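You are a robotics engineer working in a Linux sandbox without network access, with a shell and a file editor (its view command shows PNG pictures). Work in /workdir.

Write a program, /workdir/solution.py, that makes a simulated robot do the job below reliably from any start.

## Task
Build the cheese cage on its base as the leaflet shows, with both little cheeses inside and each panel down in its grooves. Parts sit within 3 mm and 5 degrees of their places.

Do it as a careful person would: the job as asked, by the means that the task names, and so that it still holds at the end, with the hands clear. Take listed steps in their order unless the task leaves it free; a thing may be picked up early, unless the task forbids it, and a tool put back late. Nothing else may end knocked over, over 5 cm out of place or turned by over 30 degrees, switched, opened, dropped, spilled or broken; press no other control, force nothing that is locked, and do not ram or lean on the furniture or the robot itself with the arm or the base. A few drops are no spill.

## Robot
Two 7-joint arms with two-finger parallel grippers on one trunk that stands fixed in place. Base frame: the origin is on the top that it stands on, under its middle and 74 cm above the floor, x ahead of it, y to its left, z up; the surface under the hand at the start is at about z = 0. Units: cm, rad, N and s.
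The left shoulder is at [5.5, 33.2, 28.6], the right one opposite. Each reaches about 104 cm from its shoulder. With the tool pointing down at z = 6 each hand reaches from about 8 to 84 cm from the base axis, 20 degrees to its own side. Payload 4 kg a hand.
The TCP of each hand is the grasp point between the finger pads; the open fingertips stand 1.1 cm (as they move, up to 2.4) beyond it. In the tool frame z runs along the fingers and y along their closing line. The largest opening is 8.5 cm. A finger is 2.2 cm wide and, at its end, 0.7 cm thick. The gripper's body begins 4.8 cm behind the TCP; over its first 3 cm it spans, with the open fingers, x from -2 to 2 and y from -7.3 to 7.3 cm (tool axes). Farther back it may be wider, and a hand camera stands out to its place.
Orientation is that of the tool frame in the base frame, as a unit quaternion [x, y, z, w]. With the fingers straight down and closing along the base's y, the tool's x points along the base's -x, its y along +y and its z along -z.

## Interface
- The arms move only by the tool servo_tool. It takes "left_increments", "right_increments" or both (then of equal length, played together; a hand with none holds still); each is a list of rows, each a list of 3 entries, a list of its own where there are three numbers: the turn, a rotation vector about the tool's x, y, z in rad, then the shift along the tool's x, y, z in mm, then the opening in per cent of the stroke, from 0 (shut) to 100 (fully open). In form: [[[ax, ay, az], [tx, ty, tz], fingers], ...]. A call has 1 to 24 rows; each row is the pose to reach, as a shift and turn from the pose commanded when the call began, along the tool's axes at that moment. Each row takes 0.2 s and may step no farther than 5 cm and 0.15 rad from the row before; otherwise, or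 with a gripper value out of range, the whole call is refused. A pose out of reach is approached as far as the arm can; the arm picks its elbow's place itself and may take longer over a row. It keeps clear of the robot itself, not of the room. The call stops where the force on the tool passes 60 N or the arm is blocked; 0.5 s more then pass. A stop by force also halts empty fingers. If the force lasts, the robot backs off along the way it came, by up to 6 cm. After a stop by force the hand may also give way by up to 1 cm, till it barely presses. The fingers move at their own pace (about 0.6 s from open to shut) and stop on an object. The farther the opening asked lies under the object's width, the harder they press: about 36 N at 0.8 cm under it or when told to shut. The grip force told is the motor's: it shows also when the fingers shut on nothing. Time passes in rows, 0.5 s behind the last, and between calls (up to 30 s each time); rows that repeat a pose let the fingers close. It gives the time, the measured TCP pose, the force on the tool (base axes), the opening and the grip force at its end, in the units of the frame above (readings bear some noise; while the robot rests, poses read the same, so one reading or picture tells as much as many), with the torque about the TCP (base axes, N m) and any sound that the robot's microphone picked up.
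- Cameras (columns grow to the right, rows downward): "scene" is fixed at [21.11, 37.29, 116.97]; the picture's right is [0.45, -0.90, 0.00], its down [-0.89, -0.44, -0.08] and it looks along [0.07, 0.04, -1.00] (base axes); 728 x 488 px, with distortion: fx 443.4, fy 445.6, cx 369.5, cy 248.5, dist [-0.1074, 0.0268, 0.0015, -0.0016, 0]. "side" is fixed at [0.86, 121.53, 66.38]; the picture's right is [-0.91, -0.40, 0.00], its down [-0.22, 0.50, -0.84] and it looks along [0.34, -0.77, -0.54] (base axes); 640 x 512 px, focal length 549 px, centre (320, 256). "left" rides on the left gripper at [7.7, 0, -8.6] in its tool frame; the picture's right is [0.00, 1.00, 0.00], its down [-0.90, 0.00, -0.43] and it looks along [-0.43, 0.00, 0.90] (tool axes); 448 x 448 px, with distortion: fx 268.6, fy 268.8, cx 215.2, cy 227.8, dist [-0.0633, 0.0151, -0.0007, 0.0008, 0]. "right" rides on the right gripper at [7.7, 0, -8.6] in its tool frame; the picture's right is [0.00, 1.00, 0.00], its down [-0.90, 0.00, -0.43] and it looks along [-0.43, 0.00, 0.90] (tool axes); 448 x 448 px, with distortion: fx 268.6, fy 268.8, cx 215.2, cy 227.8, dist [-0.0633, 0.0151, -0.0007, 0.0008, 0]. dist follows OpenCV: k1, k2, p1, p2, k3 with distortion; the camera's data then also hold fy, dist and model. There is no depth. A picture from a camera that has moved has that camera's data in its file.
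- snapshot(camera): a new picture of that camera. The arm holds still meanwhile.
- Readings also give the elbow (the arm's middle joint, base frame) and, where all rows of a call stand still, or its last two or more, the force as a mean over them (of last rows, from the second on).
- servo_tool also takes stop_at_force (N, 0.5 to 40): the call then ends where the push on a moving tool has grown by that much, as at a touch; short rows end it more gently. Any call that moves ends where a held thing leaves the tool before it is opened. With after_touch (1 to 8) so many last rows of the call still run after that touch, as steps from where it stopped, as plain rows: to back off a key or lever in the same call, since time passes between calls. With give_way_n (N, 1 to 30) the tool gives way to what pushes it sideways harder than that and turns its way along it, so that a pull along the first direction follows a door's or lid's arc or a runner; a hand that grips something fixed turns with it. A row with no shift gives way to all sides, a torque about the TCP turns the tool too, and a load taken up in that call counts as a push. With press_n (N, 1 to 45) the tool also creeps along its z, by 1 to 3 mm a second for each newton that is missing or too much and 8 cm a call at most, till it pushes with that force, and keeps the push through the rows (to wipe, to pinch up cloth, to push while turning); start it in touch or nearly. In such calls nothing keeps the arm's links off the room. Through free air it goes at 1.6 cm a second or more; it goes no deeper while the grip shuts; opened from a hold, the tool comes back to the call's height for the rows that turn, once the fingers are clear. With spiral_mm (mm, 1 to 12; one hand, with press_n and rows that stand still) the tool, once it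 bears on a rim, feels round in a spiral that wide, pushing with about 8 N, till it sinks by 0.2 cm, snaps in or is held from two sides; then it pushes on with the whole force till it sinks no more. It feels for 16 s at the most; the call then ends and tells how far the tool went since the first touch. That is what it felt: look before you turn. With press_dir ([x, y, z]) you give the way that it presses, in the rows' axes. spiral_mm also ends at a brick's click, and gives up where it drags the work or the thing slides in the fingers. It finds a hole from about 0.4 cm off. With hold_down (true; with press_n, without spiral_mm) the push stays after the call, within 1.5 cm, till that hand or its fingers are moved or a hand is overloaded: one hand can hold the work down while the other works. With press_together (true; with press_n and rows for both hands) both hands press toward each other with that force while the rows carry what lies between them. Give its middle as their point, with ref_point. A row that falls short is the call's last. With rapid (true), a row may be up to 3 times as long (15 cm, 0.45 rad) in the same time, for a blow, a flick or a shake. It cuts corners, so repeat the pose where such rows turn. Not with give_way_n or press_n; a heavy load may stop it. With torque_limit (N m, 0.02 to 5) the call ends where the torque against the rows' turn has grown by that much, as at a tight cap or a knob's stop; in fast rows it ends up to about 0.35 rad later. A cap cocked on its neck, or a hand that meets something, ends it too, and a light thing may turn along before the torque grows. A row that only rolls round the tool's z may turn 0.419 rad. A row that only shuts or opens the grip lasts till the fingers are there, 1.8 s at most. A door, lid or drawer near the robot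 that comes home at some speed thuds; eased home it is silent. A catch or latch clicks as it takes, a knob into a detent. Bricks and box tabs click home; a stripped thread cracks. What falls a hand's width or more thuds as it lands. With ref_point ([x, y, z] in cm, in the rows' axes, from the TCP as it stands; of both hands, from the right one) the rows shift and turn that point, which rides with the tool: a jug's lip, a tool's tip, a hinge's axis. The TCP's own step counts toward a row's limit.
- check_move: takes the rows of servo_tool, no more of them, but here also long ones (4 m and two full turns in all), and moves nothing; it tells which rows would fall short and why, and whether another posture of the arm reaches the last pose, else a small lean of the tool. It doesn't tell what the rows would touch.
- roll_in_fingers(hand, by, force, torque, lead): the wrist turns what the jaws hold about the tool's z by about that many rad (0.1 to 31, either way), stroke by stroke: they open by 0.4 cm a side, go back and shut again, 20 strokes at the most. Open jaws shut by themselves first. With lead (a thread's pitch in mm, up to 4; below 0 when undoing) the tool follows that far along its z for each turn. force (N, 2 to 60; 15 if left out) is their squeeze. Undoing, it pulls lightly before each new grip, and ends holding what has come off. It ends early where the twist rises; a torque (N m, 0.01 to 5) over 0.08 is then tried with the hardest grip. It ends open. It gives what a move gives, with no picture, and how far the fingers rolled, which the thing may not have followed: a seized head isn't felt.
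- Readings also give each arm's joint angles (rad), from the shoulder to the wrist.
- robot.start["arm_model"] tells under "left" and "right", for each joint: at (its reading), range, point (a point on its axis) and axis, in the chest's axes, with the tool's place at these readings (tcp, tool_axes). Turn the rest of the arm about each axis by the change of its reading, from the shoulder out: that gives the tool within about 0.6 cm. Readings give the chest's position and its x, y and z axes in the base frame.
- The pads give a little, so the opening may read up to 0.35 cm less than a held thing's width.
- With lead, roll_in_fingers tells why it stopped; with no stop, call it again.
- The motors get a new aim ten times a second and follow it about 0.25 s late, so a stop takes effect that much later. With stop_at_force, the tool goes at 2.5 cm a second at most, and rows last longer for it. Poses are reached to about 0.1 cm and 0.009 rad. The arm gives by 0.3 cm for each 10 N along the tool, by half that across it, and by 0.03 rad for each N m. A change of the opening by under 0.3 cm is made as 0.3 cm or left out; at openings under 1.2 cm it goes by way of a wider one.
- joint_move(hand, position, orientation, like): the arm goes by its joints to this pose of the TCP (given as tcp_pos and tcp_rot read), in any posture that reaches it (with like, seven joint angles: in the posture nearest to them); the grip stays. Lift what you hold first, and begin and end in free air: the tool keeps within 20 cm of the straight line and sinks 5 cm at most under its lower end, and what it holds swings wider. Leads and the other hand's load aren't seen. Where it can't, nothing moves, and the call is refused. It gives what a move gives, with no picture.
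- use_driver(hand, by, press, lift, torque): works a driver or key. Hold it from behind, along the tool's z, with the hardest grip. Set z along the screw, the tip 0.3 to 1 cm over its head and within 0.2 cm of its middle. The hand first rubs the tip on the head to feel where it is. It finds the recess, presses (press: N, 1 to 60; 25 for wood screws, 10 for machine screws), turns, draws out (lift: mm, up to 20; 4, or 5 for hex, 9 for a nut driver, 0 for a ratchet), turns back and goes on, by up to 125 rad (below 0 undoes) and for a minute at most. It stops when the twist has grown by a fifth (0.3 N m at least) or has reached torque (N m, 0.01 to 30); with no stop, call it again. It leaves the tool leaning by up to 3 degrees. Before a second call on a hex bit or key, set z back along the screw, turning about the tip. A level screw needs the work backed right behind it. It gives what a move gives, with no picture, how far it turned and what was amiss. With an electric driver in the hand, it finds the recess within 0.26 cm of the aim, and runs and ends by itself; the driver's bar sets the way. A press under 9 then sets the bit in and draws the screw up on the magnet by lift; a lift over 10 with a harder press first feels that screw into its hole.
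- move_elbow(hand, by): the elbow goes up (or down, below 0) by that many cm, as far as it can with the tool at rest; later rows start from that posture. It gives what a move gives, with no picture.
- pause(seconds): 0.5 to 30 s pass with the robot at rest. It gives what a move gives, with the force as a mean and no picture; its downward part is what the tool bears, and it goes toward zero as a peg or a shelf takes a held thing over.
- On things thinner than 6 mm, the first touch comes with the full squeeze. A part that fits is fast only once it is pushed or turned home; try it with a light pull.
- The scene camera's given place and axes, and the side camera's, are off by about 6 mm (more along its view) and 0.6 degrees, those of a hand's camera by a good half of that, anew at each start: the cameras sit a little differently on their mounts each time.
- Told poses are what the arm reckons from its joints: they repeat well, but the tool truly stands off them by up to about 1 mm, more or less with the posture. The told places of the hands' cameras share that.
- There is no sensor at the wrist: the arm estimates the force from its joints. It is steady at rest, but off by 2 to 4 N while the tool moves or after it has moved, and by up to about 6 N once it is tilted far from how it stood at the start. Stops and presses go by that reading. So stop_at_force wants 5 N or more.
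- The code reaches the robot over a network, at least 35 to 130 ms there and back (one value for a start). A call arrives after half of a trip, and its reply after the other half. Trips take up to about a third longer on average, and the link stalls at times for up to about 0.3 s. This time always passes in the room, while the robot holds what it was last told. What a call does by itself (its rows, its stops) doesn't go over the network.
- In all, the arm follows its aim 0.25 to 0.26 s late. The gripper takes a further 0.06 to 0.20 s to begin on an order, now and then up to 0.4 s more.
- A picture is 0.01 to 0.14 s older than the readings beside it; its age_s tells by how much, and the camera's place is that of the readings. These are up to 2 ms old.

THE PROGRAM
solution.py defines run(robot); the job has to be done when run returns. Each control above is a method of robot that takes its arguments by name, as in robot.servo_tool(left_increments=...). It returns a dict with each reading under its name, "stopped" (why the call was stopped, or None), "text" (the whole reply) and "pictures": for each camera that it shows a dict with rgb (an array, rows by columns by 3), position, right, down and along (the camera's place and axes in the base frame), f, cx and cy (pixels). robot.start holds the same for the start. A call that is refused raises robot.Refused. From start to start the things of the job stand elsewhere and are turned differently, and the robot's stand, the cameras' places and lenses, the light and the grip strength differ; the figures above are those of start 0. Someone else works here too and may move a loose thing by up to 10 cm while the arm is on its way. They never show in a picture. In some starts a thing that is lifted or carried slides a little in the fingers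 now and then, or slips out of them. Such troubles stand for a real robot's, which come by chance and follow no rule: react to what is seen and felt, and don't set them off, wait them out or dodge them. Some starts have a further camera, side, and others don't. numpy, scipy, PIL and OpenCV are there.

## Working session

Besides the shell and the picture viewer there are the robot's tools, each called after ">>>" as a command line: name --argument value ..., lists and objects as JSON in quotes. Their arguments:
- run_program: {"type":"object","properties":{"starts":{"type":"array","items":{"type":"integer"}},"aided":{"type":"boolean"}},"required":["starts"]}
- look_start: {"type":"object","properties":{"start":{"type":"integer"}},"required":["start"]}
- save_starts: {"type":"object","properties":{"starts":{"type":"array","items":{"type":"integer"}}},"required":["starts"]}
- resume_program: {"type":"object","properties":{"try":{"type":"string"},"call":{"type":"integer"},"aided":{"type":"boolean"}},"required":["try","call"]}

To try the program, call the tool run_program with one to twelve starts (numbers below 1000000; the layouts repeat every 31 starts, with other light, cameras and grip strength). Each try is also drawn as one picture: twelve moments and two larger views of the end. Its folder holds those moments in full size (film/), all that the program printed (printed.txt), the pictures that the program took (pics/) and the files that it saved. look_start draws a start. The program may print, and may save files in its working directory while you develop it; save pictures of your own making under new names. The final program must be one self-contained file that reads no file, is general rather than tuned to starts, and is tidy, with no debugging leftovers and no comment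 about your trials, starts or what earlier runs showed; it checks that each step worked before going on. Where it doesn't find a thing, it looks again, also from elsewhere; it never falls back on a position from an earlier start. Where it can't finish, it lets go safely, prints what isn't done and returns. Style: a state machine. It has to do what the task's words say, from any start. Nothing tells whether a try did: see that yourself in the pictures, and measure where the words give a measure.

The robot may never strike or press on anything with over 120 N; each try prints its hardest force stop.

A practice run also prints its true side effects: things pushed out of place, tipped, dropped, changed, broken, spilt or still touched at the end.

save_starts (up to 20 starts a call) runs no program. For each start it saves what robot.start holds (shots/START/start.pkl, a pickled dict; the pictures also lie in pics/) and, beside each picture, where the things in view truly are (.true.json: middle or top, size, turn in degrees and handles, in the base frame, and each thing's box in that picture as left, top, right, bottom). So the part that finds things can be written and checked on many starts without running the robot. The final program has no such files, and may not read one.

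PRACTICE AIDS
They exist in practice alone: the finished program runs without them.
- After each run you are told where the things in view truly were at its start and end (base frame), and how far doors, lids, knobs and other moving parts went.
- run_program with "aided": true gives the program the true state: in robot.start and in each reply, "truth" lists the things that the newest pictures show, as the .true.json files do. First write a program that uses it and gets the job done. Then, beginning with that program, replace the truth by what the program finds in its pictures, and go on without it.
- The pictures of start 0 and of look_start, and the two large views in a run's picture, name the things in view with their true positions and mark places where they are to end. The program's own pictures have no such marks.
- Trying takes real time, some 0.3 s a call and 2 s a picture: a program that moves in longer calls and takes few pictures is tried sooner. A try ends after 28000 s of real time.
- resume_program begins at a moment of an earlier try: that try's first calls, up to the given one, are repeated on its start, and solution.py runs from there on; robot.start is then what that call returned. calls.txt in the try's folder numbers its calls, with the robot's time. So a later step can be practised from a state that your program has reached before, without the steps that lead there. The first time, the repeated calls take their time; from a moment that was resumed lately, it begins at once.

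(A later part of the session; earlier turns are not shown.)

```bash
cd /workdir; cat w/src/70_job.py
```

```text
# ----------------------------------------------------------------------------- the job

CARRY_HEIGHT = 15.5
STAND_OFF = 9.0
HOVER = 2.8
SEATED = (0.1, 0.1, 0.03, 0.004, 0.004, 0.03)
PATIENCE = 8
NUDGES = [(0, 0), (0, 0), (0, 0.15), (0, -0.15), (0.15, 0), (-0.15, 0), (0, 0.28), (0, -0.28)]
# Where the hands look from: the arm's turn outward and the wrist's bend; the second set is for a second look.
OUTLOOKS = [[(1.25, 1.55), (0.8, 1.0), (0.2, 1.6), (0.0, 1.0), (-0.8, 1.55), (-0.65, 0.9)],
            [(1.6, 1.25), (0.7, 1.4), (0.4, 1.15), (-0.3, 1.3), (-0.3, 0.8), (-1.1, 1.3)]]


class Kind:
    """How one kind of part is held and where it goes.

    width: what the jaws shut on; spare: how much wider they open; depth: how far below the part's top they reach;
    yaws, lean: the tool's turns about the part's axis, and its most about the closing line;
    asides: how far off the part's axis the pads may hold it; turns: the part's own turns that look alike;
    flips: whether it looks alike upside down; engage: how far it sinks into its place;
    ups: which of its axes may point up when it is laid down for another grip.
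    """

    def __init__(self, name, shape, places, engage, width, spare, depth, yaws, lean, turns,
                 asides=(), flips=False, ups=()):
        self.name, self.shape, self.places, self.engage = name, shape, places, engage
        self.width, self.depth, self.turns = width, depth, turn(Z, np.array(turns))
        self.taking, self.putting = (width, min(width + spare, OPEN)), (width, width + 1)
        body = shape.solids[0].middle
        self.ends = shift(body) @ turn(X, HALVES[:1 + (shape is not ROOF)]) @ shift(-body)
        self.flips = self.ends[:1 + flips]
        rests = [turn(Z, yaw) @ lie @ shift(-shape.middle) for up in ups for yaw in (0, math.pi / 4)
                 for lie in SQUARE_TURNS if lie[2, :3] @ up > 0.5]
        self.rests = [raised(rest, -move(rest, shape.corners)[:, 2].min()) for rest in rests]
        leans = 0.15 * np.arange(-round(lean / 0.15), round(lean / 0.15) + 1)
        yaw, lean, aside = (grid.ravel() for grid in np.meshgrid(yaws, leans, (0, *asides)))
        across, inset = 0.5 * np.sin(lean), min(0.6 * depth, 1.8) * np.cos(lean)
        lowest = inset * np.cos(lean) + (1.1 - np.abs(across)) * np.abs(np.sin(lean))
        height = shape.corners[:, 2].max() - depth + lowest
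        # In the part's frame: the middles of the pads' hold with z down, and the tool's poses.
        self.pivots = turn(Z, yaw) @ shift(np.c_[aside, 0 * aside, height]) @ POINT_DOWN
        self.grips = self.pivots @ turn(Y, lean) @ shift(np.c_[across, 0 * lean, inset - tip_reach(width)])
        self.grip_costs = 2 * lean ** 2 + 0.3 * np.abs(aside) + 1.5 * (aside != 0)

    def seats(self, place):
        return self.places[place] @ self.turns


def panel_kind(name, shape, places, asides):
    return Kind(name, shape, places, engage=POST_TOP, width=0.6, spare=1.5, depth=2.6,
                yaws=HALVES, lean=1.05, turns=HALVES, asides=asides, flips=True)


# In the leaflet's order.
KINDS = [
    Kind("draining block", BLOCK, [shift(0, 0, BASE_TOP)], engage=0.5, width=5.85, spare=2.0, depth=1.2,
         yaws=HALVES, lean=0.75, turns=HALVES, ups=(Z, X, -X)),
    Kind("cheese", CHEESE, [shift(x, 0, BASE_TOP + DISH_FLOOR) for x in (DISH_X, -DISH_X)], engage=0.8,
         width=4.8, spare=2.2, depth=1.45, yaws=ALL_ROUND, lean=1.2, turns=ALL_ROUND, flips=True, ups=(Z, -Z)),
    Kind("post", POST, [standing(a * SOCKET[0], b * SOCKET[1], yaw, BASE_TOP)
                        for (a, b), yaw in zip(((-1, -1), (1, -1), (1, 1), (-1, 1)), QUARTERS)], engage=TENON,
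         width=2.6, spare=1.5, depth=3.7, yaws=QUARTERS, lean=1.35, turns=[0], asides=(0.9, -0.9),
         ups=(X, Y, -X, -Y)),
    panel_kind("long panel", LONG_PANEL, [shift(0, y, BASE_TOP) for y in (SOCKET[1], -SOCKET[1])], (2, -2, 4, -4)),
    panel_kind("short panel", SHORT_PANEL, [standing(x, 0, math.pi / 2, BASE_TOP) for x in (SOCKET[0], -SOCKET[0])],
               (2, -2)),
    Kind("roof", ROOF, [shift(0, 0, BASE_TOP + POST_TOP - ROOF_RIM)], engage=ROOF_RIM, width=2.6, spare=2.5, depth=2.0,
         yaws=ALL_ROUND, lean=0.6, turns=HALVES, ups=(Z,)),
]


def kind_of(thing):
    return next((kind for kind in KINDS if kind.shape is thing.shape), None)


@dataclasses.dataclass
class Plan:
    """Which hand takes which part (which way up, in which grip, from which carrier and pose on it) to which place.

    With no place, the seat is a pose on the table where the part is laid down for another grip;
    with no pivot either, it is drawn there under the fingertips.
    """
    cost: float
    hand: Hand
    kind: Kind
    part: Thing
    origin: tuple
    grip: np.ndarray
    pivot: np.ndarray
    place: int
    seat: np.ndarray


def pick_run(shape, pose, grips):
    """The tool's poses for taking a part: standing off, gripping, lifted."""
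    at = pose @ grips
    lift = CARRY_HEIGHT - move(pose, shape.corners)[:, 2].min()
    return np.stack([at @ shift(-STAND_OFF * Z), at, raised(at, max(lift, 3))], -3)


def place_run(kind, seats, grips):
    """The tool's poses for putting a part on a seat (given in the base frame): lifted, down."""
    at = seats @ grips
    return np.stack([raised(at, CARRY_HEIGHT - seats[..., 2, 3] - kind.shape.corners[:, 2].min()), at], -3)


class Job:
    """The state machine. Each state is a method that does a step, checks it and returns the next state."""

    def __init__(self, robot):
        self.room = Room(robot)
        self.lost = kit()
        self.base = next(group[0] for group in self.lost if group[0].shape is BASE)
        self.filled = {}
        self.plan = self.hand = self.gauged_by = self.watcher = None
        self.calibrated, self.fallen, self.inspected = set(), {}, {}
        self.views, self.overviews, self.first_views, self.setbacks, self.false_leads = [], [], [], [], []
        self.troubles = self.misses = 0

    def run(self):
        state = self.survey
        while state:
            log(f"[{state.__name__}]", self.plan.kind.name if self.plan else "")
            try:
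                state = state()
            except (Trouble, self.room.robot.Refused, ValueError) as trouble:
                print(f"{state.__name__}: {trouble}")
                self.troubles += 1
                state = self.recover if self.troubles <= PATIENCE + 3 else self.report

    # -- helpers

    @property
    def things(self):
        return self.room.things

    def lose(self, thing):
        """Forgets where the thing is, and so all that it carries."""
        group = group_of(thing, self.things)
        self.room.things = [other for other in self.things if other not in group]
        thing.hand_to(None)
        thing.pivot = np.eye(4)
        self.lost.append(group)
        self.inspected.pop(thing, None)
        if thing is self.base:
            self.gauged_by = None

    def doubtful(self):
        """A fallen part that has been found but not looked at from near by, or None."""
        return next((part for part in self.fallen if part in self.things and part not in self.inspected), None)

    def outward(self, hand, azimuth, bend=None, roll=0.0):
        angles = tucked(azimuth * np.sign(hand.chain.shoulder[1]) * hand.chain.signs[0], roll)
        angles[5] = bend or angles[5]
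        return angles

    def park(self, hand):
        goal = self.outward(hand, 1.75, roll=np.clip(hand.angles[6], -2.5, 2.5))
        if np.abs(goal - hand.angles).max() > 0.4:
            hand.travel(goal)

    def rise(self, hand, height):
        if hand.pose[2, 3] < height:
            hand.slide(raised(hand.aim, height - hand.aim[2, 3]))

    def look_round(self, outlooks):
        """Takes pictures of the whole table from high up, with one hand after the other."""
        for hand in sorted(self.room.hands, key=lambda hand: hand is not self.hand):
            self.park(hand)
        self.overviews.append(self.room.overview())
        for hand in self.room.hands:
            for azimuth, bend in outlooks:
                hand.travel(self.outward(hand, azimuth, bend))
                self.views.append(hand.look())
                if hand.load:
                    self.views[-1].blockers.append(Thing("load", hand.load.shape, hand.load.pose))
            self.overviews.append(self.room.overview())
            self.park(hand)
        for hand in set(self.room.hands) - self.calibrated:
            share = find_seat([view for view in self.views if view.mount is hand.mount])
            log("  seat", hand.side, share)
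            if share > 0.6:
                self.calibrated.add(hand)
        for mount in [hand.mount for hand in self.room.hands] + [self.room.scene_mount]:
            mount.learn_hue([view for view in self.views + self.overviews if view.mount is mount])
        return Chart(self.views, self.overviews)

    def seat(self, kind, place, part, seat):
        """Notes that the part sits in that place."""
        part.carrier, part.local, part.pivot = self.base, seat, np.eye(4)
        self.filled[kind, place] = part
        self.fallen.pop(part, None)

    def near_views(self, hand, part, count):
        """Pictures of a part from that many sides, with that hand; none if it can't get there."""
        self.park(self.room.other(hand))
        self.hand, views, size = hand, [], 1.5 * (part.shape.radius - CHEESE.radius)
        for _ in range(count):
            poses = facing(hand, part.middle, ALL_ROUND, np.arange(-1.2, 0.7, 0.2), np.add((17, 22, 28), size))
            eyes = (poses @ hand.mount.local)[:, :3, 3]
            sights = unit(eyes - part.middle)
            costs = 4 * (sights[:, 2] - 0.8) ** 2 + 0.06 * length(eyes - part.middle)
            for view in views:
                costs += 3 * count * np.maximum(sights @ unit(view.eye - part.middle) - 0.6, 0)
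            posture = self.room.viewpoint(hand, [part], poses, costs)
            if posture is None:
                return []
            hand.travel(posture)
            views.append(hand.look())
        return views

    def likely_poses(self, part, reach):
        """Where a fallen part is most apt to be, within that reach: in a place, or where it was taken from."""
        kind = kind_of(part)
        poses = [self.base.pose @ kind.places[place] for place in self.free_places(kind)]
        if self.plan.part is part:
            carrier, local = self.plan.origin
            poses.append(carrier.pose @ local if carrier else local)
        return [pose for pose in poses if length((move(pose, part.shape.middle) - part.middle)[:2]) < reach]

    def find_fallen(self, part, chart, last_look):
        """Seeks a part all round where it was lost. If little shows at the last look, it may be under that spot."""
        if part.local is None or not (kind_of(part) and self.first_views):
            return False
        part.local = lost_at = self.fallen.setdefault(part, part.local)
        leads = np.reshape(self.false_leads[len(self.false_leads) // 3 * 3:], (-1, 1, 3))
        if not len(leads) and any(chart.match(part, pose, self.things) > 0.72 for pose in self.likely_poses(part, 5)):
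            return True
        part.local = lost_at

        def allowed(points):
            on_table = self.room.unseen.gaps(np.insert(points * (1, 1, 0), 3, 0, axis=-1)) > -2
            return on_table & (length(points - leads) > 9).all(0)

        views = [view for view in chart.views if view.match(self.first_views)]
        centred, merits = Clues(views, part, self.things, self.first_views).hunt(32, allowed)
        log("  hunt", merits[:3], centred[0][:3, 3])
        under = part.middle.clip((-FAR, -FAR, 0), (FAR, FAR, 6))
        if merits[0] > 0.6 or not allowed(under[None])[0]:
            part.local = centred[0] @ shift(-part.shape.middle)
        elif last_look:
            part.local = shift(under - part.middle) @ part.local
        else:
            return False
        return True

    def view_of(self, hand, subjects, target, yaws, distances, pitches=np.arange(-0.3, 0.5, 0.15)):
        """Goes where the hand's camera shows the subjects well and takes a picture; None if it can't."""
        posture = self.room.viewpoint(hand, subjects, facing(hand, target, yaws, pitches, distances))
        if posture is None:
            return None
        hand.travel(posture)
        return hand.look()

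    def rate(self, hand, runs, widths, ignore, touching=np.inf):
        """The costs of going through each run of poses, the second of which is at the work, and the postures."""
        _, first, index = np.unique(runs.round(3).reshape(len(runs), -1) + 0.0, axis=0,
                                    return_index=True, return_inverse=True)
        runs = runs[first]
        costs = [self.room.crowding(runs[:, 0], hand_balls(OPEN) + (0, 0, 0, 0.8), ignore)]
        for end, share, width in itertools.product({0, runs.shape[1] - 1} - {1}, (0, 0.2, 0.45, 0.7), widths):
            poses = runs[:, 1] + share * (runs[:, end] - runs[:, 1])
            costs.append(self.room.crowding(poses, hand_balls(width) + (0, 0, 0, 0.7 * share), ignore))
        cost = np.minimum(np.max(costs, axis=0), touching)
        angles, clear = np.zeros(runs.shape[:2] + (7,)), np.isfinite(cost)
        if clear.any():
            angles[clear], strain = self.room.postures(hand, runs[clear], aside=True)
            cost[clear] += strain
        return cost[index.ravel()], angles[index.ravel()]

    def free_places(self, kind):
        return [place for place in range(len(kind.places)) if (kind, place) not in self.filled]

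    def plans(self, kind, parts, ignore):
        """The best way for each hand to put each of the parts in each of the free places.

        The things to ignore may be gone by then: ways that they bar now only cost more.
        """
        grips = kind.grips
        for hand in self.room.hands:
            puts = {}
            for place in self.free_places(kind):
                runs = place_run(kind, self.base.pose @ kind.seats(place)[:, None], grips[None]).reshape(-1, 2, 4, 4)
                put, angles = self.rate(hand, runs, kind.putting, ignore)
                puts[place] = put.reshape(-1, len(grips)), angles[:, 0].reshape(-1, len(grips), 7), runs[:, 1]
            for part, flip in itertools.product(parts, kind.flips):
                runs = pick_run(kind.shape, part.pose @ flip, grips)
                take, angles = self.rate(hand, runs, kind.taking, [part])
                take += kind.grip_costs + 0.06 * np.abs(angles[:, 0] - hand.angles).max(-1)
                take += 0.7 * (hand is not self.hand) - 0.5 * (self.inspected.get(part) is hand)
                take += self.distrust(hand, part, grips)
                rated = [thing for thing in self.things if thing is part or thing not in ignore]
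                for place, (put, put_angles, downs) in puts.items():
                    cost = take + put + 0.1 * np.abs(put_angles - angles[:, 2]).max(-1)
                    able = np.isfinite(cost)
< truncated lines 297-492 >
...lf.rescue(kind, part) for part in stuck)
        plan = next(filter(None, ways), max(plans, key=urgency, default=None))
        if plan is None:
            for part in set(stuck) & set(self.fallen):
                self.false_leads.append(part.middle)
                self.lose(part)
            raise Trouble(f"there is no way to put a {kind.name} in place")
        plan.part.place(plan.origin[1])
        log("  plan", plan.hand.side, kind.name, where(plan.part), "cost", plan.cost, "lean", math.pi - tilt_of(plan.grip), "DETOUR" * (plan.place is None), "DRAG" * (plan.pivot is None))
        self.plan, self.hand, self.misses = plan, plan.hand, 0
        self.park(self.room.other(plan.hand))
        if plan.pivot is None:
            return self.drag
        if self.gauged_by is not plan.hand and plan.place is not None:
            return self.gauge
        if kind.shape is CHEESE and self.inspected.get(plan.part) is not plan.hand:
            return self.inspect
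        return self.approach

    def gauge(self):
        """Measures the base with the working hand, and checks the parts on it that are new or may have moved."""
        base, hand = self.base, self.hand
        unsure = {place: part for place, part in self.filled.items() if part not in self.inspected and not hand.load}
        view = self.view_of(hand, [base, *unsure.values()][:2], base.middle + 3 * Z, ALL_ROUND, (24, 28, 32))
        if view is None:
            raise Trouble("the base can't be seen from near by")
        base_share, count = follow_up(view, base, self.things, 1.2, 0.06)
        log("  gauged", (base_share, count))
        if count < 40 and hand.load:
            return self.put_back
        for place, part in unsure.items():
            seat = part.local
            turns = turn(Z, QUARTERS[:4 if part.shape is POST else 1])
            share, count = fit_best([view], part, self.things, seat @ turns, SEATED, favour=4)
            log("  seated", part.name, (share, count))
            if count > 20 and (share < 0.5 or apart(part.shape, seat, part.local) > 1):
                del self.filled[place]
                part.hand_to(None)
                self.fallen[part], self.gauged_by = part.local, None
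                return self.inspect
            self.inspected[part] = hand
        if base_share < 0.6:
            self.lose(base)
            raise Trouble("the base is not where it was")
        self.gauged_by = hand
        return self.carry if hand.load else self.choose

    def inspect(self):
        """Finds from several sides how a cheese or a fallen part lies; the latter may also sit in a place."""
        doubtful, base = self.doubtful(), self.base
        part = doubtful or self.plan.part
        kind = kind_of(part)
        hands = sorted(self.room.hands, key=lambda hand: abs(length(hand.chain.shoulder - part.middle) - 50))
        tries = (self.near_views(hand, part, 3 if doubtful else 2) for hand in (hands if doubtful else [self.hand]))
        views = next(filter(None, tries), None)
        if views is None:
            raise Trouble(f"the {part.name} can't be seen from near by")
        if length(part.middle - base.middle) < 15:
            pairs = list(itertools.product(views, group_of(base, self.things)))
            fit([(base, (0.1, 0.1, 0, 0, 0, 0.01))], pairs, self.things)
            self.gauged_by = None
        likely, lead = self.likely_poses(part, 12), part.middle
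        if not (kind.shape is CHEESE and lie_of_cheese(views, part, self.things) > 0.6
                or lie_of_part(views, part, self.things, likely)):
            self.false_leads.append(lead)
            self.lose(part)
            raise Trouble(f"the {part.name} is not where it was")
        log("  lies", where(part))
        self.inspected[part], self.false_leads = self.hand, []
        if part in self.fallen:
            self.fallen[part] = part.local
        middle = shift(kind.shape.middle)
        for place in self.free_places(kind):
            for seat, flip in itertools.product(kind.seats(place), kind.flips):
                off = unscrew(inverse(base.pose @ seat @ middle) @ part.pose @ flip @ middle)
                if length(off[:3]) < 0.35 and length(off[3:]) < 0.2:
                    self.seat(kind, place, part, seat)
        return self.choose

    def drag(self):
        """Presses the shut fingers on a part that is hemmed in, and draws it along the table."""
        plan, hand, part = self.plan, self.hand, self.plan.part
        touch, way = part.pose @ plan.grip, plan.seat[:3, 3] - part.pose[:3, 3]
        self.reach(np.array([raised(touch, 8), touch, shift(way) @ touch]))
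        hand.set_fingers(0)
        if not hand.slide(raised(touch, 1), step=1, stop_at_force=10):
            raise Trouble(f"the fingers met something over the {plan.kind.name}")
        hand.slide(raised(touch, -1), step=0.2, stop_at_force=6)
        hand.slide(shift(way) @ hand.aim, step=0.5, press_n=10, press_dir=listed(-hand.aim[2, :3]))
        log("  dragged", way, hand.pose[:3, 3] - touch[:3, 3], hand.force, hand.stopped)
        hand.aim = hand.pose
        hand.slide(raised(hand.aim, 10), step=2)
        hand.set_fingers(OPEN)
        self.fallen[part] = part.local = shift(way / 2) @ part.local
        self.setbacks.append(plan)
        self.troubles += 1
        del self.inspected[part]
        return self.inspect if self.troubles <= PATIENCE else self.finish

    def approach(self):
        """Stands off the part and measures it."""
        self.hand.opening = OPEN
        self.reach(pick_run(self.plan.kind.shape, self.plan.part.pose, self.plan.grip))
        return self.choose if self.sight_part(1.5, 0.1, 1) > 1.0 else self.grasp

    def grasp(self):
        plan, hand, part, kind = self.plan, self.hand, self.plan.part, self.plan.kind
        at = part.pose @ plan.grip
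        hand.set_fingers(kind.taking[1])
        if not (hand.slide(at @ shift(0, 0, -kind.depth - 1.5), step=2) and hand.slide(at, step=0.5, stop_at_force=10)):
            raise Trouble(f"the fingers met something at the {kind.name}: {hand.stopped}")
        self.settle(at, np.zeros(3))
        if self.sight_part(0.6, 0.04, 6) > 0.5:
            hand.slide(at @ shift(0, 0, -kind.depth - 1.5), step=1)
            return self.choose
        hand.set_fingers(0)
        log("  shut", hand.width, hand.force, hand.stopped)
        if not self.holds():
            raise Trouble(f"the fingers missed the {kind.name}")
        plan.origin = (None, plan.seat) if plan.place is None else (part.carrier, part.local)
        off = unscrew(inverse(plan.pivot) @ plan.grip @ inverse(hand.pose) @ part.pose @ plan.pivot)
        part.carrier, part.pivot = hand, plan.pivot
        part.local = inverse(plan.grip) @ plan.pivot @ screw(off * (1, 0, 1, 0, 1, 0)) @ inverse(plan.pivot)
        return self.lift

    def lift(self):
        hand, part = self.hand, self.plan.part
        height = CARRY_HEIGHT - move(part.pose, part.shape.corners)[:, 2].min()
        if hand.slide(raised(hand.aim, 2.5), step=0.6):
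            hand.slide(raised(hand.aim, max(height - 2.5, 0)), step=2.5)
        log("  lifted", hand.width, hand.force, hand.stopped)
        self.sight_load(hand.look())
        return self.carry

    def carry(self):
        """Takes the part over a free place; over another than planned if that suits better as it is held now."""
        plan, hand, kind = self.plan, self.hand, self.plan.kind
        if plan.place is None:
            return self.put_back
        options = [(place, seat) for place in self.free_places(kind) for seat in kind.seats(place)]
        runs = place_run(kind, self.base.pose @ np.array([seat for _, seat in options]), inverse(plan.part.local))
        costs, _ = self.rate(hand, runs, kind.putting, [], touching=8)
        costs -= [4 * np.allclose(seat, plan.seat) for _, seat in options]
        if not np.isfinite(costs.min()):
            return self.put_back
        plan.place, plan.seat = options[costs.argmin()]
        self.reach(runs[costs.argmin()])
        self.keep_hold()
        return self.align

    def align(self):
        """Just over the place, measures the part in the fingers and the base under it."""
        plan, hand, part, kind, base = self.plan, self.hand, self.plan.part, self.plan.kind, self.base
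        for _ in range(3):
            hand.slide(self.goal(kind.engage + HOVER), step=1.5)
            view, before = hand.look(), base.local
            if self.watcher is None:
                self.sight_load(view)
            pairs = [(view, thing) for thing in group_of(base, self.things)]
            share, count = agreement(fit([(base, (0.1, 0.1, 0, 0, 0, 0.01))], pairs, self.things, (4, 3, 2)))
            if count > 40 and share < 0.65:
                base.local = before
                share, count = follow_up(view, base, self.things, 1.5, 0.1)
            log("  base", (share, count), unscrew(inverse(before) @ base.local)[[0, 1, 5]])
            if count > 40 and share < 0.45:
                self.lose(base)
                raise Trouble("the base is not where it was")
            if count <= 40:
                self.gauged_by = None
            if apart(BASE, before, base.local) > 2:
                self.dismiss_watcher()
                self.rise(hand, self.goal(CARRY_HEIGHT)[2, 3] - plan.seat[2, 3])
                return self.gauge
            if apart(kind.shape, self.goal(kind.engage + HOVER) @ part.local, part.pose) < 0.7:
                break
        hard_to_see = kind.engage > 2 or (self.misses and kind.shape is POST)
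        return self.witness if hard_to_see and self.watcher is None else self.engage

    def witness(self):
        """The other hand goes where it sees from the side how a tall part hangs over its place."""
        part, other = self.plan.part, self.room.other(self.hand)
        poses = facing(other, part.middle - 3 * Z, ALL_ROUND, np.arange(-1.0, 0.7, 0.2), (28, 36, 46, 58))
        sights = (poses @ other.mount.local)[:, :3, 3] - part.middle
        costs = 0.05 * length(sights) + 5 * (1 - np.abs(unit(sights) @ self.hand.pose[:3, 1]))
        posture = self.room.viewpoint(other, [part], poses, costs)
        if posture is not None:
            self.watcher = other
            other.travel(posture)
        return self.engage

    def engage(self):
        """Sets the part's foot just over its place, and a panel's corners into the grooves."""
        hand, part, kind = self.hand, self.plan.part, self.plan.kind
        self.watch()
        for _ in range(3):
            if not hand.slide(self.goal(kind.engage + 0.5), step=0.6, stop_at_force=7):
                return self.back_off
            self.settle(self.goal(kind.engage + 0.5), move(part.local, kind.shape.corners[:, 2].min() * Z))
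            if self.watch() < 0.1:
                break
        if kind.engage > 2:
            if not self.lower(kind.engage - 1, 0.12):
                return self.back_off
            if (self.watch() if self.watcher else self.sight_load(hand.look())) > 0.4:
                return self.back_off
        self.dismiss_watcher()
        return self.insert

    def insert(self):
        """Lowers the part gently until it rests. Fingers that rest on the block may leave a flat part higher."""
        kind = self.plan.kind
        if kind.engage < 2 or self.lower(0.4, 0.5):
            self.lower(-0.6, 0.11)
        log("  down", self.hand.pose[:3, 3] - self.goal(0)[:3, 3], self.hand.force, bool(self.hand.stopped), self.hand.width)
        self.keep_hold()
        allowed = 0.75 if kind.engage < 1 and self.misses else 0.3
        return self.release if self.hand.pose[2, 3] - self.goal(0)[2, 3] < allowed else self.back_off

    def back_off(self):
        """Takes up again a part that did not go down."""
        hand, kind = self.hand, self.plan.kind
        self.keep_hold()
        log("  missed at", hand.pose[2, 3] - self.goal(0)[2, 3])
        hand.slide(raised(hand.aim, self.goal(kind.engage + HOVER)[2, 3] - hand.aim[2, 3]), step=1)
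        self.misses += 1
        if self.misses >= len(NUDGES):
            return self.put_back
        return self.align if self.gauged_by or self.watcher or self.misses < 2 else self.gauge

    def release(self):
        plan = self.plan
        self.seat(plan.kind, plan.place, plan.part, plan.seat)
        self.inspected.pop(plan.part, None)
        self.let_go()
        self.troubles, self.setbacks = 0, []
        return self.gauge

    def put_back(self):
        """Sets the part down where it came from or where a detour has it, to be taken anew or left there."""
        plan, hand, part = self.plan, self.hand, self.plan.part
        self.dismiss_watcher()
        carrier, local = plan.origin
        down = (carrier.pose @ local if carrier else local) @ inverse(part.local)
        self.rise(hand, hand.pose[2, 3] + CARRY_HEIGHT - move(part.pose, part.shape.corners)[:, 2].min())
        self.reach(np.array([raised(down, hand.pose[2, 3] - down[2, 3]), down]))
        if hand.slide(raised(down, 3), step=1, stop_at_force=7):
            self.settle(raised(down, 3), part.local[:3, 3])
            hand.slide(raised(hand.aim, -3.5), step=0.15, stop_at_force=7)
        part.carrier, part.local, part.pivot = carrier, local, np.eye(4)
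        self.setbacks.append(plan)
        self.inspected.pop(part, None)
        self.troubles += 1
        if carrier is None:
            self.fallen[part] = local
        self.let_go()
        return self.choose if self.troubles <= PATIENCE else self.finish

    def recover(self):
        """Gets the hand clear after a trouble, and finds again what is lost."""
        hand = self.hand
        if self.plan:
            self.setbacks.append(self.plan)
        if hand and hand.load and not self.holds():
            log("DROPPED", hand.load.name)
            self.fallen[hand.load] = hand.load.pose
            self.lose(hand.load)
            self.inspected, self.gauged_by = {}, None
        if hand and hand.load:
            self.rise(hand, hand.pose[2, 3] + CARRY_HEIGHT - move(hand.load.pose, hand.load.shape.corners)[:, 2].min())
        elif hand:
            hand.set_fingers(min(hand.width + 1, OPEN))
            hand.slide(hand.aim @ shift(0, 0, -4), step=1)
            self.rise(hand, 18)
            hand.set_fingers(OPEN)
        self.dismiss_watcher()
        if self.troubles > PATIENCE:
            return self.put_back if hand and hand.load else self.finish
        return self.survey if self.lost else self.carry if hand and hand.load else self.choose

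    def finish(self):
        for hand in sorted(self.room.hands, key=lambda hand: hand is not self.hand):
            self.park(hand)
        return self.report

    def report(self):
        missing = [kind.name for kind in KINDS for _ in self.free_places(kind)]
        print(f"Not in place: {', '.join(missing)}." if missing else "The cheese cage is built.")


def run(robot):
    Job(robot).run()
```

```bash
cd /workdir; cat > w/ends.py <<'E'
import sys,glob,cv2,numpy as np
run=sys.argv[1]; ims=[]
for d in sorted(glob.glob(f'/workdir/runs/{run}_start*')):
    ps=sorted(glob.glob(d+'/pics/*.png'))
    ps=[p for p in ps if 'scene' not in p and 'side' not in p]
    # the picture taken after the last panel went in, and the last one
    idx=[i for i,p in enumerate(ps)]
    im=cv2.imread(ps[int(sys.argv[2])]); cv2.putText(im,d[-3:]+' '+ps[int(sys.argv[2])].split('/')[-1],(5,25),0,0.7,(0,255,255),2); ims.append(im)
cols=4; rows=(len(ims)+cols-1)//cols
o=np.zeros((rows*448,cols*448,3),np.uint8)
for k,i in enumerate(ims): o[k//cols*448:k//cols*448+448,k%cols*448:k%cols*448+448]=i
cv2.imwrite('/workdir/w/a.png',o)
E
python3 w/ends.py 038 -6
```

```text
(no output)
```

View /workdir/w/a.png

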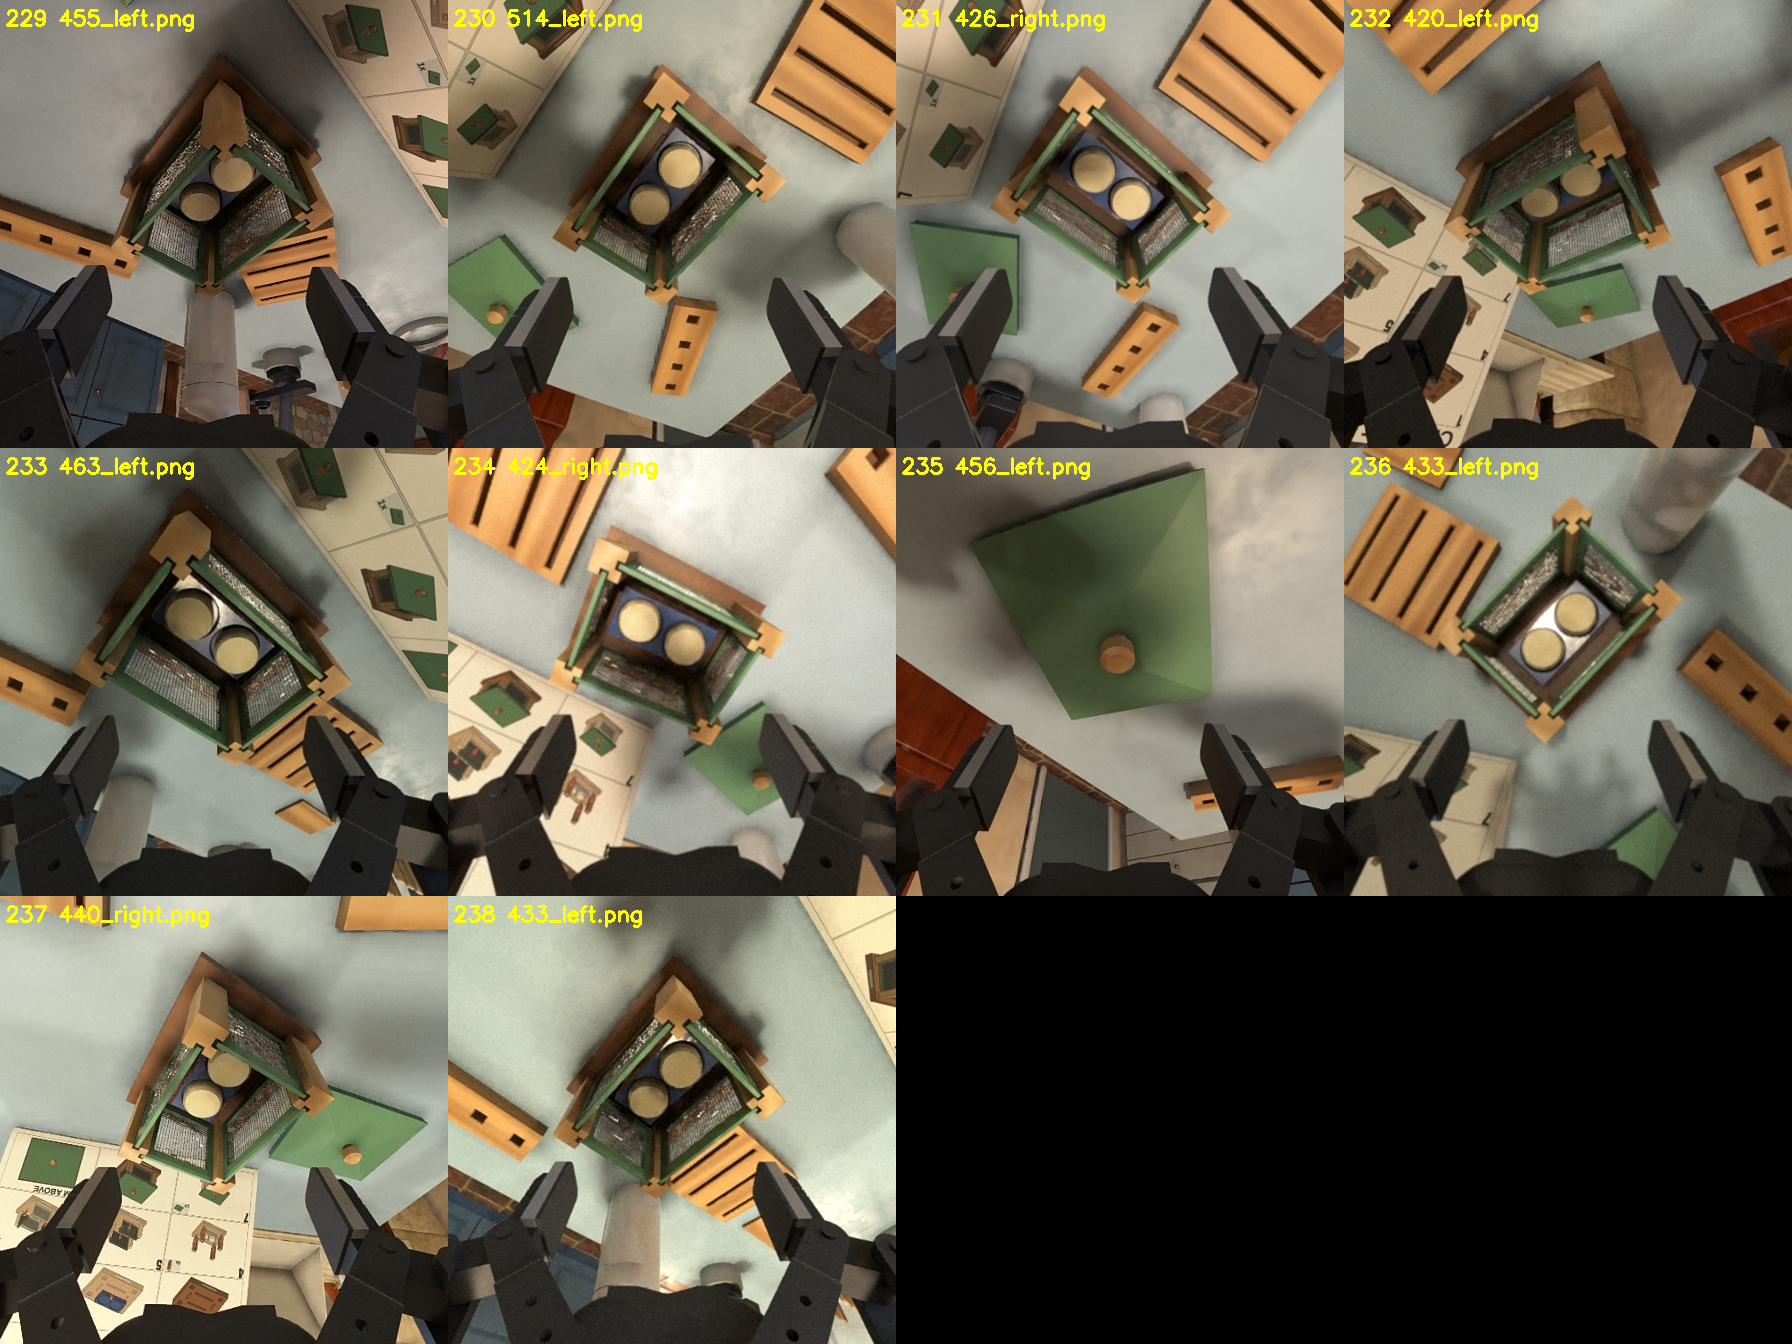

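```bash
cd /workdir; sed -n 295,495p w/src/70_job.py
```

```text
                    cost = take + put + 0.1 * np.abs(put_angles - angles[:, 2]).max(-1)
                    able = np.isfinite(cost)
                    cost[able] += self.room.crowding(downs[able.ravel()], hand_balls(kind.width), rated).clip(0, 15)
                    s, g = np.unravel_index(cost.argmin(), cost.shape)
                    if np.isfinite(cost[s, g]):
                        yield Plan(cost[s, g], hand, kind, part, (part.carrier, part.local @ flip),
                                   grips[g], kind.pivots[g], place, kind.seats(place)[s])

    def detour(self, kind, part):
        """A plan to lay a part down so that it can be taken to its place, as it can't from where it lies; or None."""
        rests = [shift(spot) @ rest for spot in self.room.free_spots(self.base.middle) for rest in kind.rests]
        ways = {}
        for hand, end in itertools.product(self.room.hands, kind.ends) if rests else ():
            grips = end @ kind.grips
            take, _ = self.rate(hand, pick_run(kind.shape, part.pose, grips), kind.taking, [part])
            take += self.distrust(hand, part, grips) + 0.2 * kind.grip_costs
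            for g in [g for g in np.argsort(take)[:12:2] if np.isfinite(take[g])]:
                put, _ = self.rate(hand, place_run(kind, np.array(rests), grips[g]), kind.putting, [part])
                for k in np.flatnonzero(np.isfinite(put)):
                    plan = Plan(take[g] + put[k], hand, kind, part, (part.carrier, part.local),
                                grips[g], end @ kind.pivots[g], None, rests[k])
                    ways[k] = min(ways.get(k, plan), plan, key=lambda plan: plan.cost)
        laid = {Thing(part.name, part.shape, plan.seat): plan
                for plan in sorted(ways.values(), key=lambda plan: plan.cost)[:24]}
        onward = min(self.plans(kind, laid, [part]), key=lambda plan: plan.cost + laid[plan.part].cost, default=None)
        return onward and laid[onward.part]

    def rescue(self, kind, part):
        """A plan to draw a part that the fingers can't get round into the open; or None."""
        axis = part.shape.size * np.eye(3)[part.shape.size.argmax()]
        spots = move(part.pose, part.shape.middle + np.outer((0, 0.25, -0.25), axis))
        tops = np.array([spot + 20 * Z * (1 - part.hit(spot + 20 * Z, spot[None])) for spot in spots])
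        spot, yaw, lean = (grid.ravel() for grid in np.meshgrid(range(3), ALL_ROUND, np.arange(-0.9, 1, 0.3)))
        touches = shift(tops[spot]) @ turn(Z, yaw) @ POINT_DOWN @ turn(Y, lean) @ shift(-tip_reach(0) * Z)
        grips = inverse(part.pose) @ touches
        for way in self.room.ways_out(part)[:12]:
            runs, options = np.stack([raised(touches, 8), touches, shift(way) @ touches], 1), []
            for hand in self.room.hands:
                costs = self.rate(hand, runs, [0], [part])[0] + self.distrust(hand, part, grips)
                costs += 2 * lean ** 2 + (spot > 0)
                options.append(Plan(costs.min(), hand, kind, part, (None, part.local),
                                    grips[costs.argmin()], None, None, shift(way) @ part.pose))
            plan = min(options, key=lambda plan: plan.cost)
            if np.isfinite(plan.cost):
                return plan
        return None

    def distrust(self, hand, part, grips):
        """An extra cost for grips like those that have failed since a part was last put in place."""
        return sum(3 * (np.einsum("kij,ij->k", grips[:, :3, :3], failed.grip[:3, :3]) > 2.85)
                   for failed in self.setbacks if failed.hand is hand and failed.part is part)

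    def reach(self, run):
        """Goes to the first pose of a run, in a posture that suits all of it."""
        angles, cost = self.room.postures(self.hand, run[None], self.hand.width)
        if not np.isfinite(cost[0]):
            raise Trouble(f"the {self.hand.side} hand can't reach there")
        self.hand.travel(angles[0, 0])
        self.hand.slide(run[0])

    def settle(self, goal, point):
        """Corrects the aim until a point that rides with the tool truly is where the goal has it."""
        for _ in range(4):
            miss = move(goal, point) - move(self.hand.pose, point)
            if length(miss[:2]) < 0.04:
                break
            self.hand.follow([shift(0.8 * miss) @ self.hand.aim])

    def holds(self):
        """Whether the fingers stand as far apart as the part is wide."""
        return -min(0.65, self.plan.kind.width / 2) < self.hand.width - self.plan.kind.width < 0.35

    def keep_hold(self):
        if not self.holds():
            raise Trouble(f"the {self.plan.kind.name} has left the fingers")

    def sight_part(self, reach, swing, favour):
        """Measures the part to be taken, and its holder. Tells how far it is from where it was thought to be."""
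        part, view = self.plan.part, self.hand.look()
        before, holder = part.pose, part.carrier or part
        share, count = follow_up(view, holder, self.things, reach, swing)
        log("  sight", (share, count))
        if count > 10 and share < 0.45:
            self.lose(holder)
            raise Trouble(f"the {holder.name} is not where it was")
        if part.carrier:
            if part.shape is POST:
                poses, play = part.local @ turn(Z, QUARTERS), (0.1, 0.1, 0, 0, 0, 0.02)
            else:
                poses, play = part.local @ turn(X, np.array([0, 0.06, -0.06])), (0.2, 0.05, 0, 0.02, 0, 0.02)
            share, count = fit_best([view], part, self.things, poses, play, favour)
            log("  part", (share, count))
            if count > 25 and share < 0.42:
                self.lose(part)
                raise Trouble(f"a {part.name} is not in its holder")
        log("  at", where(part), "off", apart(part.shape, before, part.pose))
        return apart(part.shape, before, part.pose)

    def sight_load(self, view):
        """Measures the part in the fingers. Tells how far it has slid there."""
        part = self.plan.part
        self.keep_hold()
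        before = part.local
        measure_held(view, part, self.things)
        log("  held", self.hand.width, unscrew(inverse(inverse(self.plan.grip) @ part.pivot) @ part.local @ part.pivot)[[0, 2, 4, 5]],
            "slid", apart(part.shape, before, part.local))
        return apart(part.shape, before, part.local)

    def watch(self):
        """Measures from the other hand how the part hangs over the base. Tells how far that is from the belief."""
        if self.watcher is None:
            return 0
        part, base, view = self.plan.part, self.base, self.watcher.look()
        self.keep_hold()
        before, seated = part.local, base.local
        pairs = [(view, thing) for thing in group_of(base, self.things)]
        fit([(base, (0.2, 0.2, 0.2, 0.003, 0.003, 0.003))], pairs, self.things)
        view.carried, base.local = seated @ inverse(base.local) @ view.carried, seated
        search(view, [part], self.things, spread_out(x=(0.9, 0.3), z=(2.1, 0.3), turn_y=(0.6, 0.025)))
        share, count = agreement(fit([(part, (0.3, 0.03, 0.3, 0.002, 0.1, 0.002))], [(view, part)], self.things))
        moved = unscrew(inverse(before @ part.pivot) @ part.local @ part.pivot) * (share > 0.55 and count > 15)
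        part.local = before @ part.pivot @ screw(moved * (1, 0, 1, 0, 1, 0)) @ inverse(part.pivot)
        log("  watch", (share, count), moved[[0, 1, 2, 4]], apart(part.shape, before, part.local))
        return apart(part.shape, before, part.local)

    def dismiss_watcher(self):
        watcher, self.watcher = self.watcher, None
        if watcher:
            self.park(watcher)

    def goal(self, height):
        """The tool's pose that holds the part that high over its seat; a little aside after misses."""
        nudge = shift(*NUDGES[self.misses % len(NUDGES)], 0)
        return raised(self.base.pose @ self.plan.seat @ nudge, height) @ inverse(self.plan.part.local)

    def lower(self, height, step):
        """Goes straight down to that height over the seat. Tells whether nothing was in the way."""
        drop = self.hand.aim[2, 3] - self.goal(height)[2, 3]
        return self.hand.slide(raised(self.hand.aim, -drop), step, stop_at_force=7)

    def let_go(self):
        """Opens the fingers and takes them up and away from the part."""
        hand, kind = self.hand, self.plan.kind
        hand.set_fingers(kind.putting[1])
        hand.slide(raised(hand.aim, kind.depth + 1), step=1)
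        hand.opening = OPEN
        hand.slide(raised(hand.aim, 5))

    # -- states

    def survey(self):
        """Finds what is lost, checks that the rest is still in its place, and notes the clutter."""
        if self.hand is None:
            for hand in self.room.hands:
                self.rise(hand, 42)
        self.views, self.overviews = [], []
        for outlooks in OUTLOOKS:
            chart = self.look_round(outlooks)
            for thing in [thing for thing in self.things if thing.carrier is None]:
                was = thing.local
                share = chart.match(thing, was, self.things)
                log("  still", thing.name, share, length(thing.local[:3, 3] - was[:3, 3]))
                if share < 0.55:
                    self.lose(thing)
                elif length(thing.local[:3, 3] - was[:3, 3]) < 1:
                    thing.local = was
            for group in sorted(self.lost, key=lambda group: FINDING_ORDER.index(group[0].shape)):
                if chart.find(group, self.things) or self.find_fallen(group[0], chart, outlooks is OUTLOOKS[-1]):
                    self.lost.remove(group)
                    self.things.extend(group)
            self.room.note_clutter(chart)
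            if not self.lost:
                break
        self.first_views = self.first_views or self.views + self.overviews
        self.views, self.overviews = [], []
        if self.base not in self.things:
            raise Trouble("the base is not to be seen")
        return self.carry if self.hand and self.hand.load else self.choose

    def choose(self):
        """Plans the next step of the leaflet: fallen parts first, and none that another place needs more."""
        if self.doubtful():
            return self.inspect
        kind = next((kind for kind in KINDS if self.free_places(kind)), None)
        if kind is None:
            return self.finish
        parts = [part for part in self.things if part.shape is kind.shape and part not in self.filled.values()]
        plans = sorted(self.plans(kind, parts, parts), key=lambda plan: plan.cost)
        costs = np.full((len(parts), len(kind.places)), 100.0)
        for plan in plans[::-1]:
            costs[parts.index(plan.part), plan.place] = plan.cost

        def urgency(plan):
            rest = np.delete(np.delete(costs, parts.index(plan.part), 0), plan.place, 1)
            return 20 * (plan.part in self.fallen) - 2 * plan.cost - rest[linear_sum_assignment(rest)].sum()

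        stuck = [part for part, row in zip(parts, costs) if row.min() == 100 and (part in self.fallen or not plans)]
        ways = (self.detour(kind, part) or part in self.fallen and self.rescue(kind, part) for part in stuck)
        plan = next(filter(None, ways), max(plans, key=urgency, default=None))
        if plan is None:
            for part in set(stuck) & set(self.fallen):
```

```bash
cd /workdir; cat w/src/20_shapes.py; cat w/src/15_log.py; cat w/mk.py
```

```text
# ----------------------------------------------------------------------------- the kit
# Each part's frame lies in the middle of the face that it rests on, z up.

BASE_TOP = 2.6
SOCKET = (7.43, 5.43)
DISH_X, DISH_FLOOR = 2.85, 1.25
POST_TOP, TENON = 10.0, 1.7
PANEL_TOP = 9.9
ROOF_RIM, KNOB_TOP = 1.0, 5.3


def box(half_x, half_y, low, high):
    return rectangle(half_x, half_y, low), rectangle(half_x, half_y, high)


def base_shape():
    top = BASE_TOP - 0.02
    plate = box(10, 8, 0, top)
    edges = prism_edges(*plate)
    for a, b in itertools.product((1, -1), repeat=2):
        edges += outline(rectangle(0.9, 0.9, top, a * SOCKET[0], b * SOCKET[1]))
    return Shape("wood", [Solid(*plate)], edges)


def block_shape():
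    top, dish = 1.77, 2.665
    body = box(5.86, 2.875, 0.02, top)
    dishes = outline(circle(dish, top, DISH_X)) + outline(circle(dish, top, -DISH_X))
    return Shape("blue", [Solid(*body)], prism_edges(*body) + dishes)


def cheese_shape():
    """A disc with a bulging side."""
    radius, bulge, top = 2.4, 0.29, 2.1
    rings = [circle(radius - bulge * abs(level) ** 2.2, top * (1 + level) / 2) for level in np.linspace(-1, 1, 7)]
    return Barrel("cream", [Solid(*rings)], outline(rings[0]) + outline(rings[-1]))


def post_shape():
    """The grooves face +x and +y."""
    h, groove, floor, top = 1.28, 0.38, 0.7, POST_TOP - 0.02
    plan = [(-h, -h), (h, -h), (h, -groove), (floor, -groove), (floor, groove), (h, groove), (h, h),
            (groove, h), (groove, floor), (-groove, floor), (-groove, h), (-h, h)]
    lower, upper = (np.c_[plan, np.full(len(plan), z)] for z in (0, top))
    body, tenon = box(h, h, 0, top), box(0.8, 0.8, -TENON, 0)
    sides = [(a, b) for a, b in zip(lower, upper) if np.abs(a[:2]).max() == h]
    return Shape("wood", [Solid(*body), Solid(*tenon)],
                 outline(body[0]) + outline(upper) + sides + outline(tenon[0]) + list(zip(*tenon)))


def panel_shape(half):
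    """The panel is a little thinner and shorter towards its top and bottom."""
    body, ends = box(half, 0.3, 0.8, PANEL_TOP - 0.8), box(half - 0.15, 0.19, 0, PANEL_TOP)
    edges = outline(ends[0]) + outline(ends[1]) + outline(body[0])[1::2] + outline(body[1])[1::2]
    for lower, upper in ((ends[0], body[0]), body, (body[1], ends[1])):
        edges += zip(lower, upper)
    return Shape("green", [Solid(*body, *ends)], edges)


def roof_shape():
    skirt, ridge = box(9.7, 7.7, 0, 1.45), 2.9
    knob = circle(1.3, ridge, sides=12), circle(1.3, KNOB_TOP, sides=12)
    return Shape("green", [Solid(*skirt, rectangle(3.7, 1.7, ridge)), Solid(*knob)], prism_edges(*skirt))


def holder_shape(half_x, half_y, top):
    body = box(half_x, half_y, 0, top)
    return Shape("wood", [Solid(*body)], prism_edges(*body))


BASE, BLOCK, CHEESE, POST, ROOF = base_shape(), block_shape(), cheese_shape(), post_shape(), roof_shape()
LONG_PANEL, SHORT_PANEL = panel_shape(6.7), panel_shape(4.7)
POST_HOLDER, PANEL_HOLDER = holder_shape(11.5, 3.5, 2.38), holder_shape(7.99, 8.49, 2.18)



def log(*args):
    print(*[("%.2f" % a if isinstance(a, (float, np.floating)) else "(%.2f %d)" % a if isinstance(a, tuple) else a) for a in args])


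def yaw_of(pose):
    return math.atan2(pose[1, 0], pose[0, 0])


def where(thing):
    return "%s %.0f t%.0f" % (thing.middle.round(2), math.degrees(yaw_of(thing.pose)), math.degrees(tilt_of(thing.pose)))


np.set_printoptions(precision=2, suppress=True, linewidth=170)
from dev import *
open('/workdir/solution.py','w').write(source()+open('exp4.py').read()+'\n'+'\n'.join(sys.argv[1:])+'\n')
```

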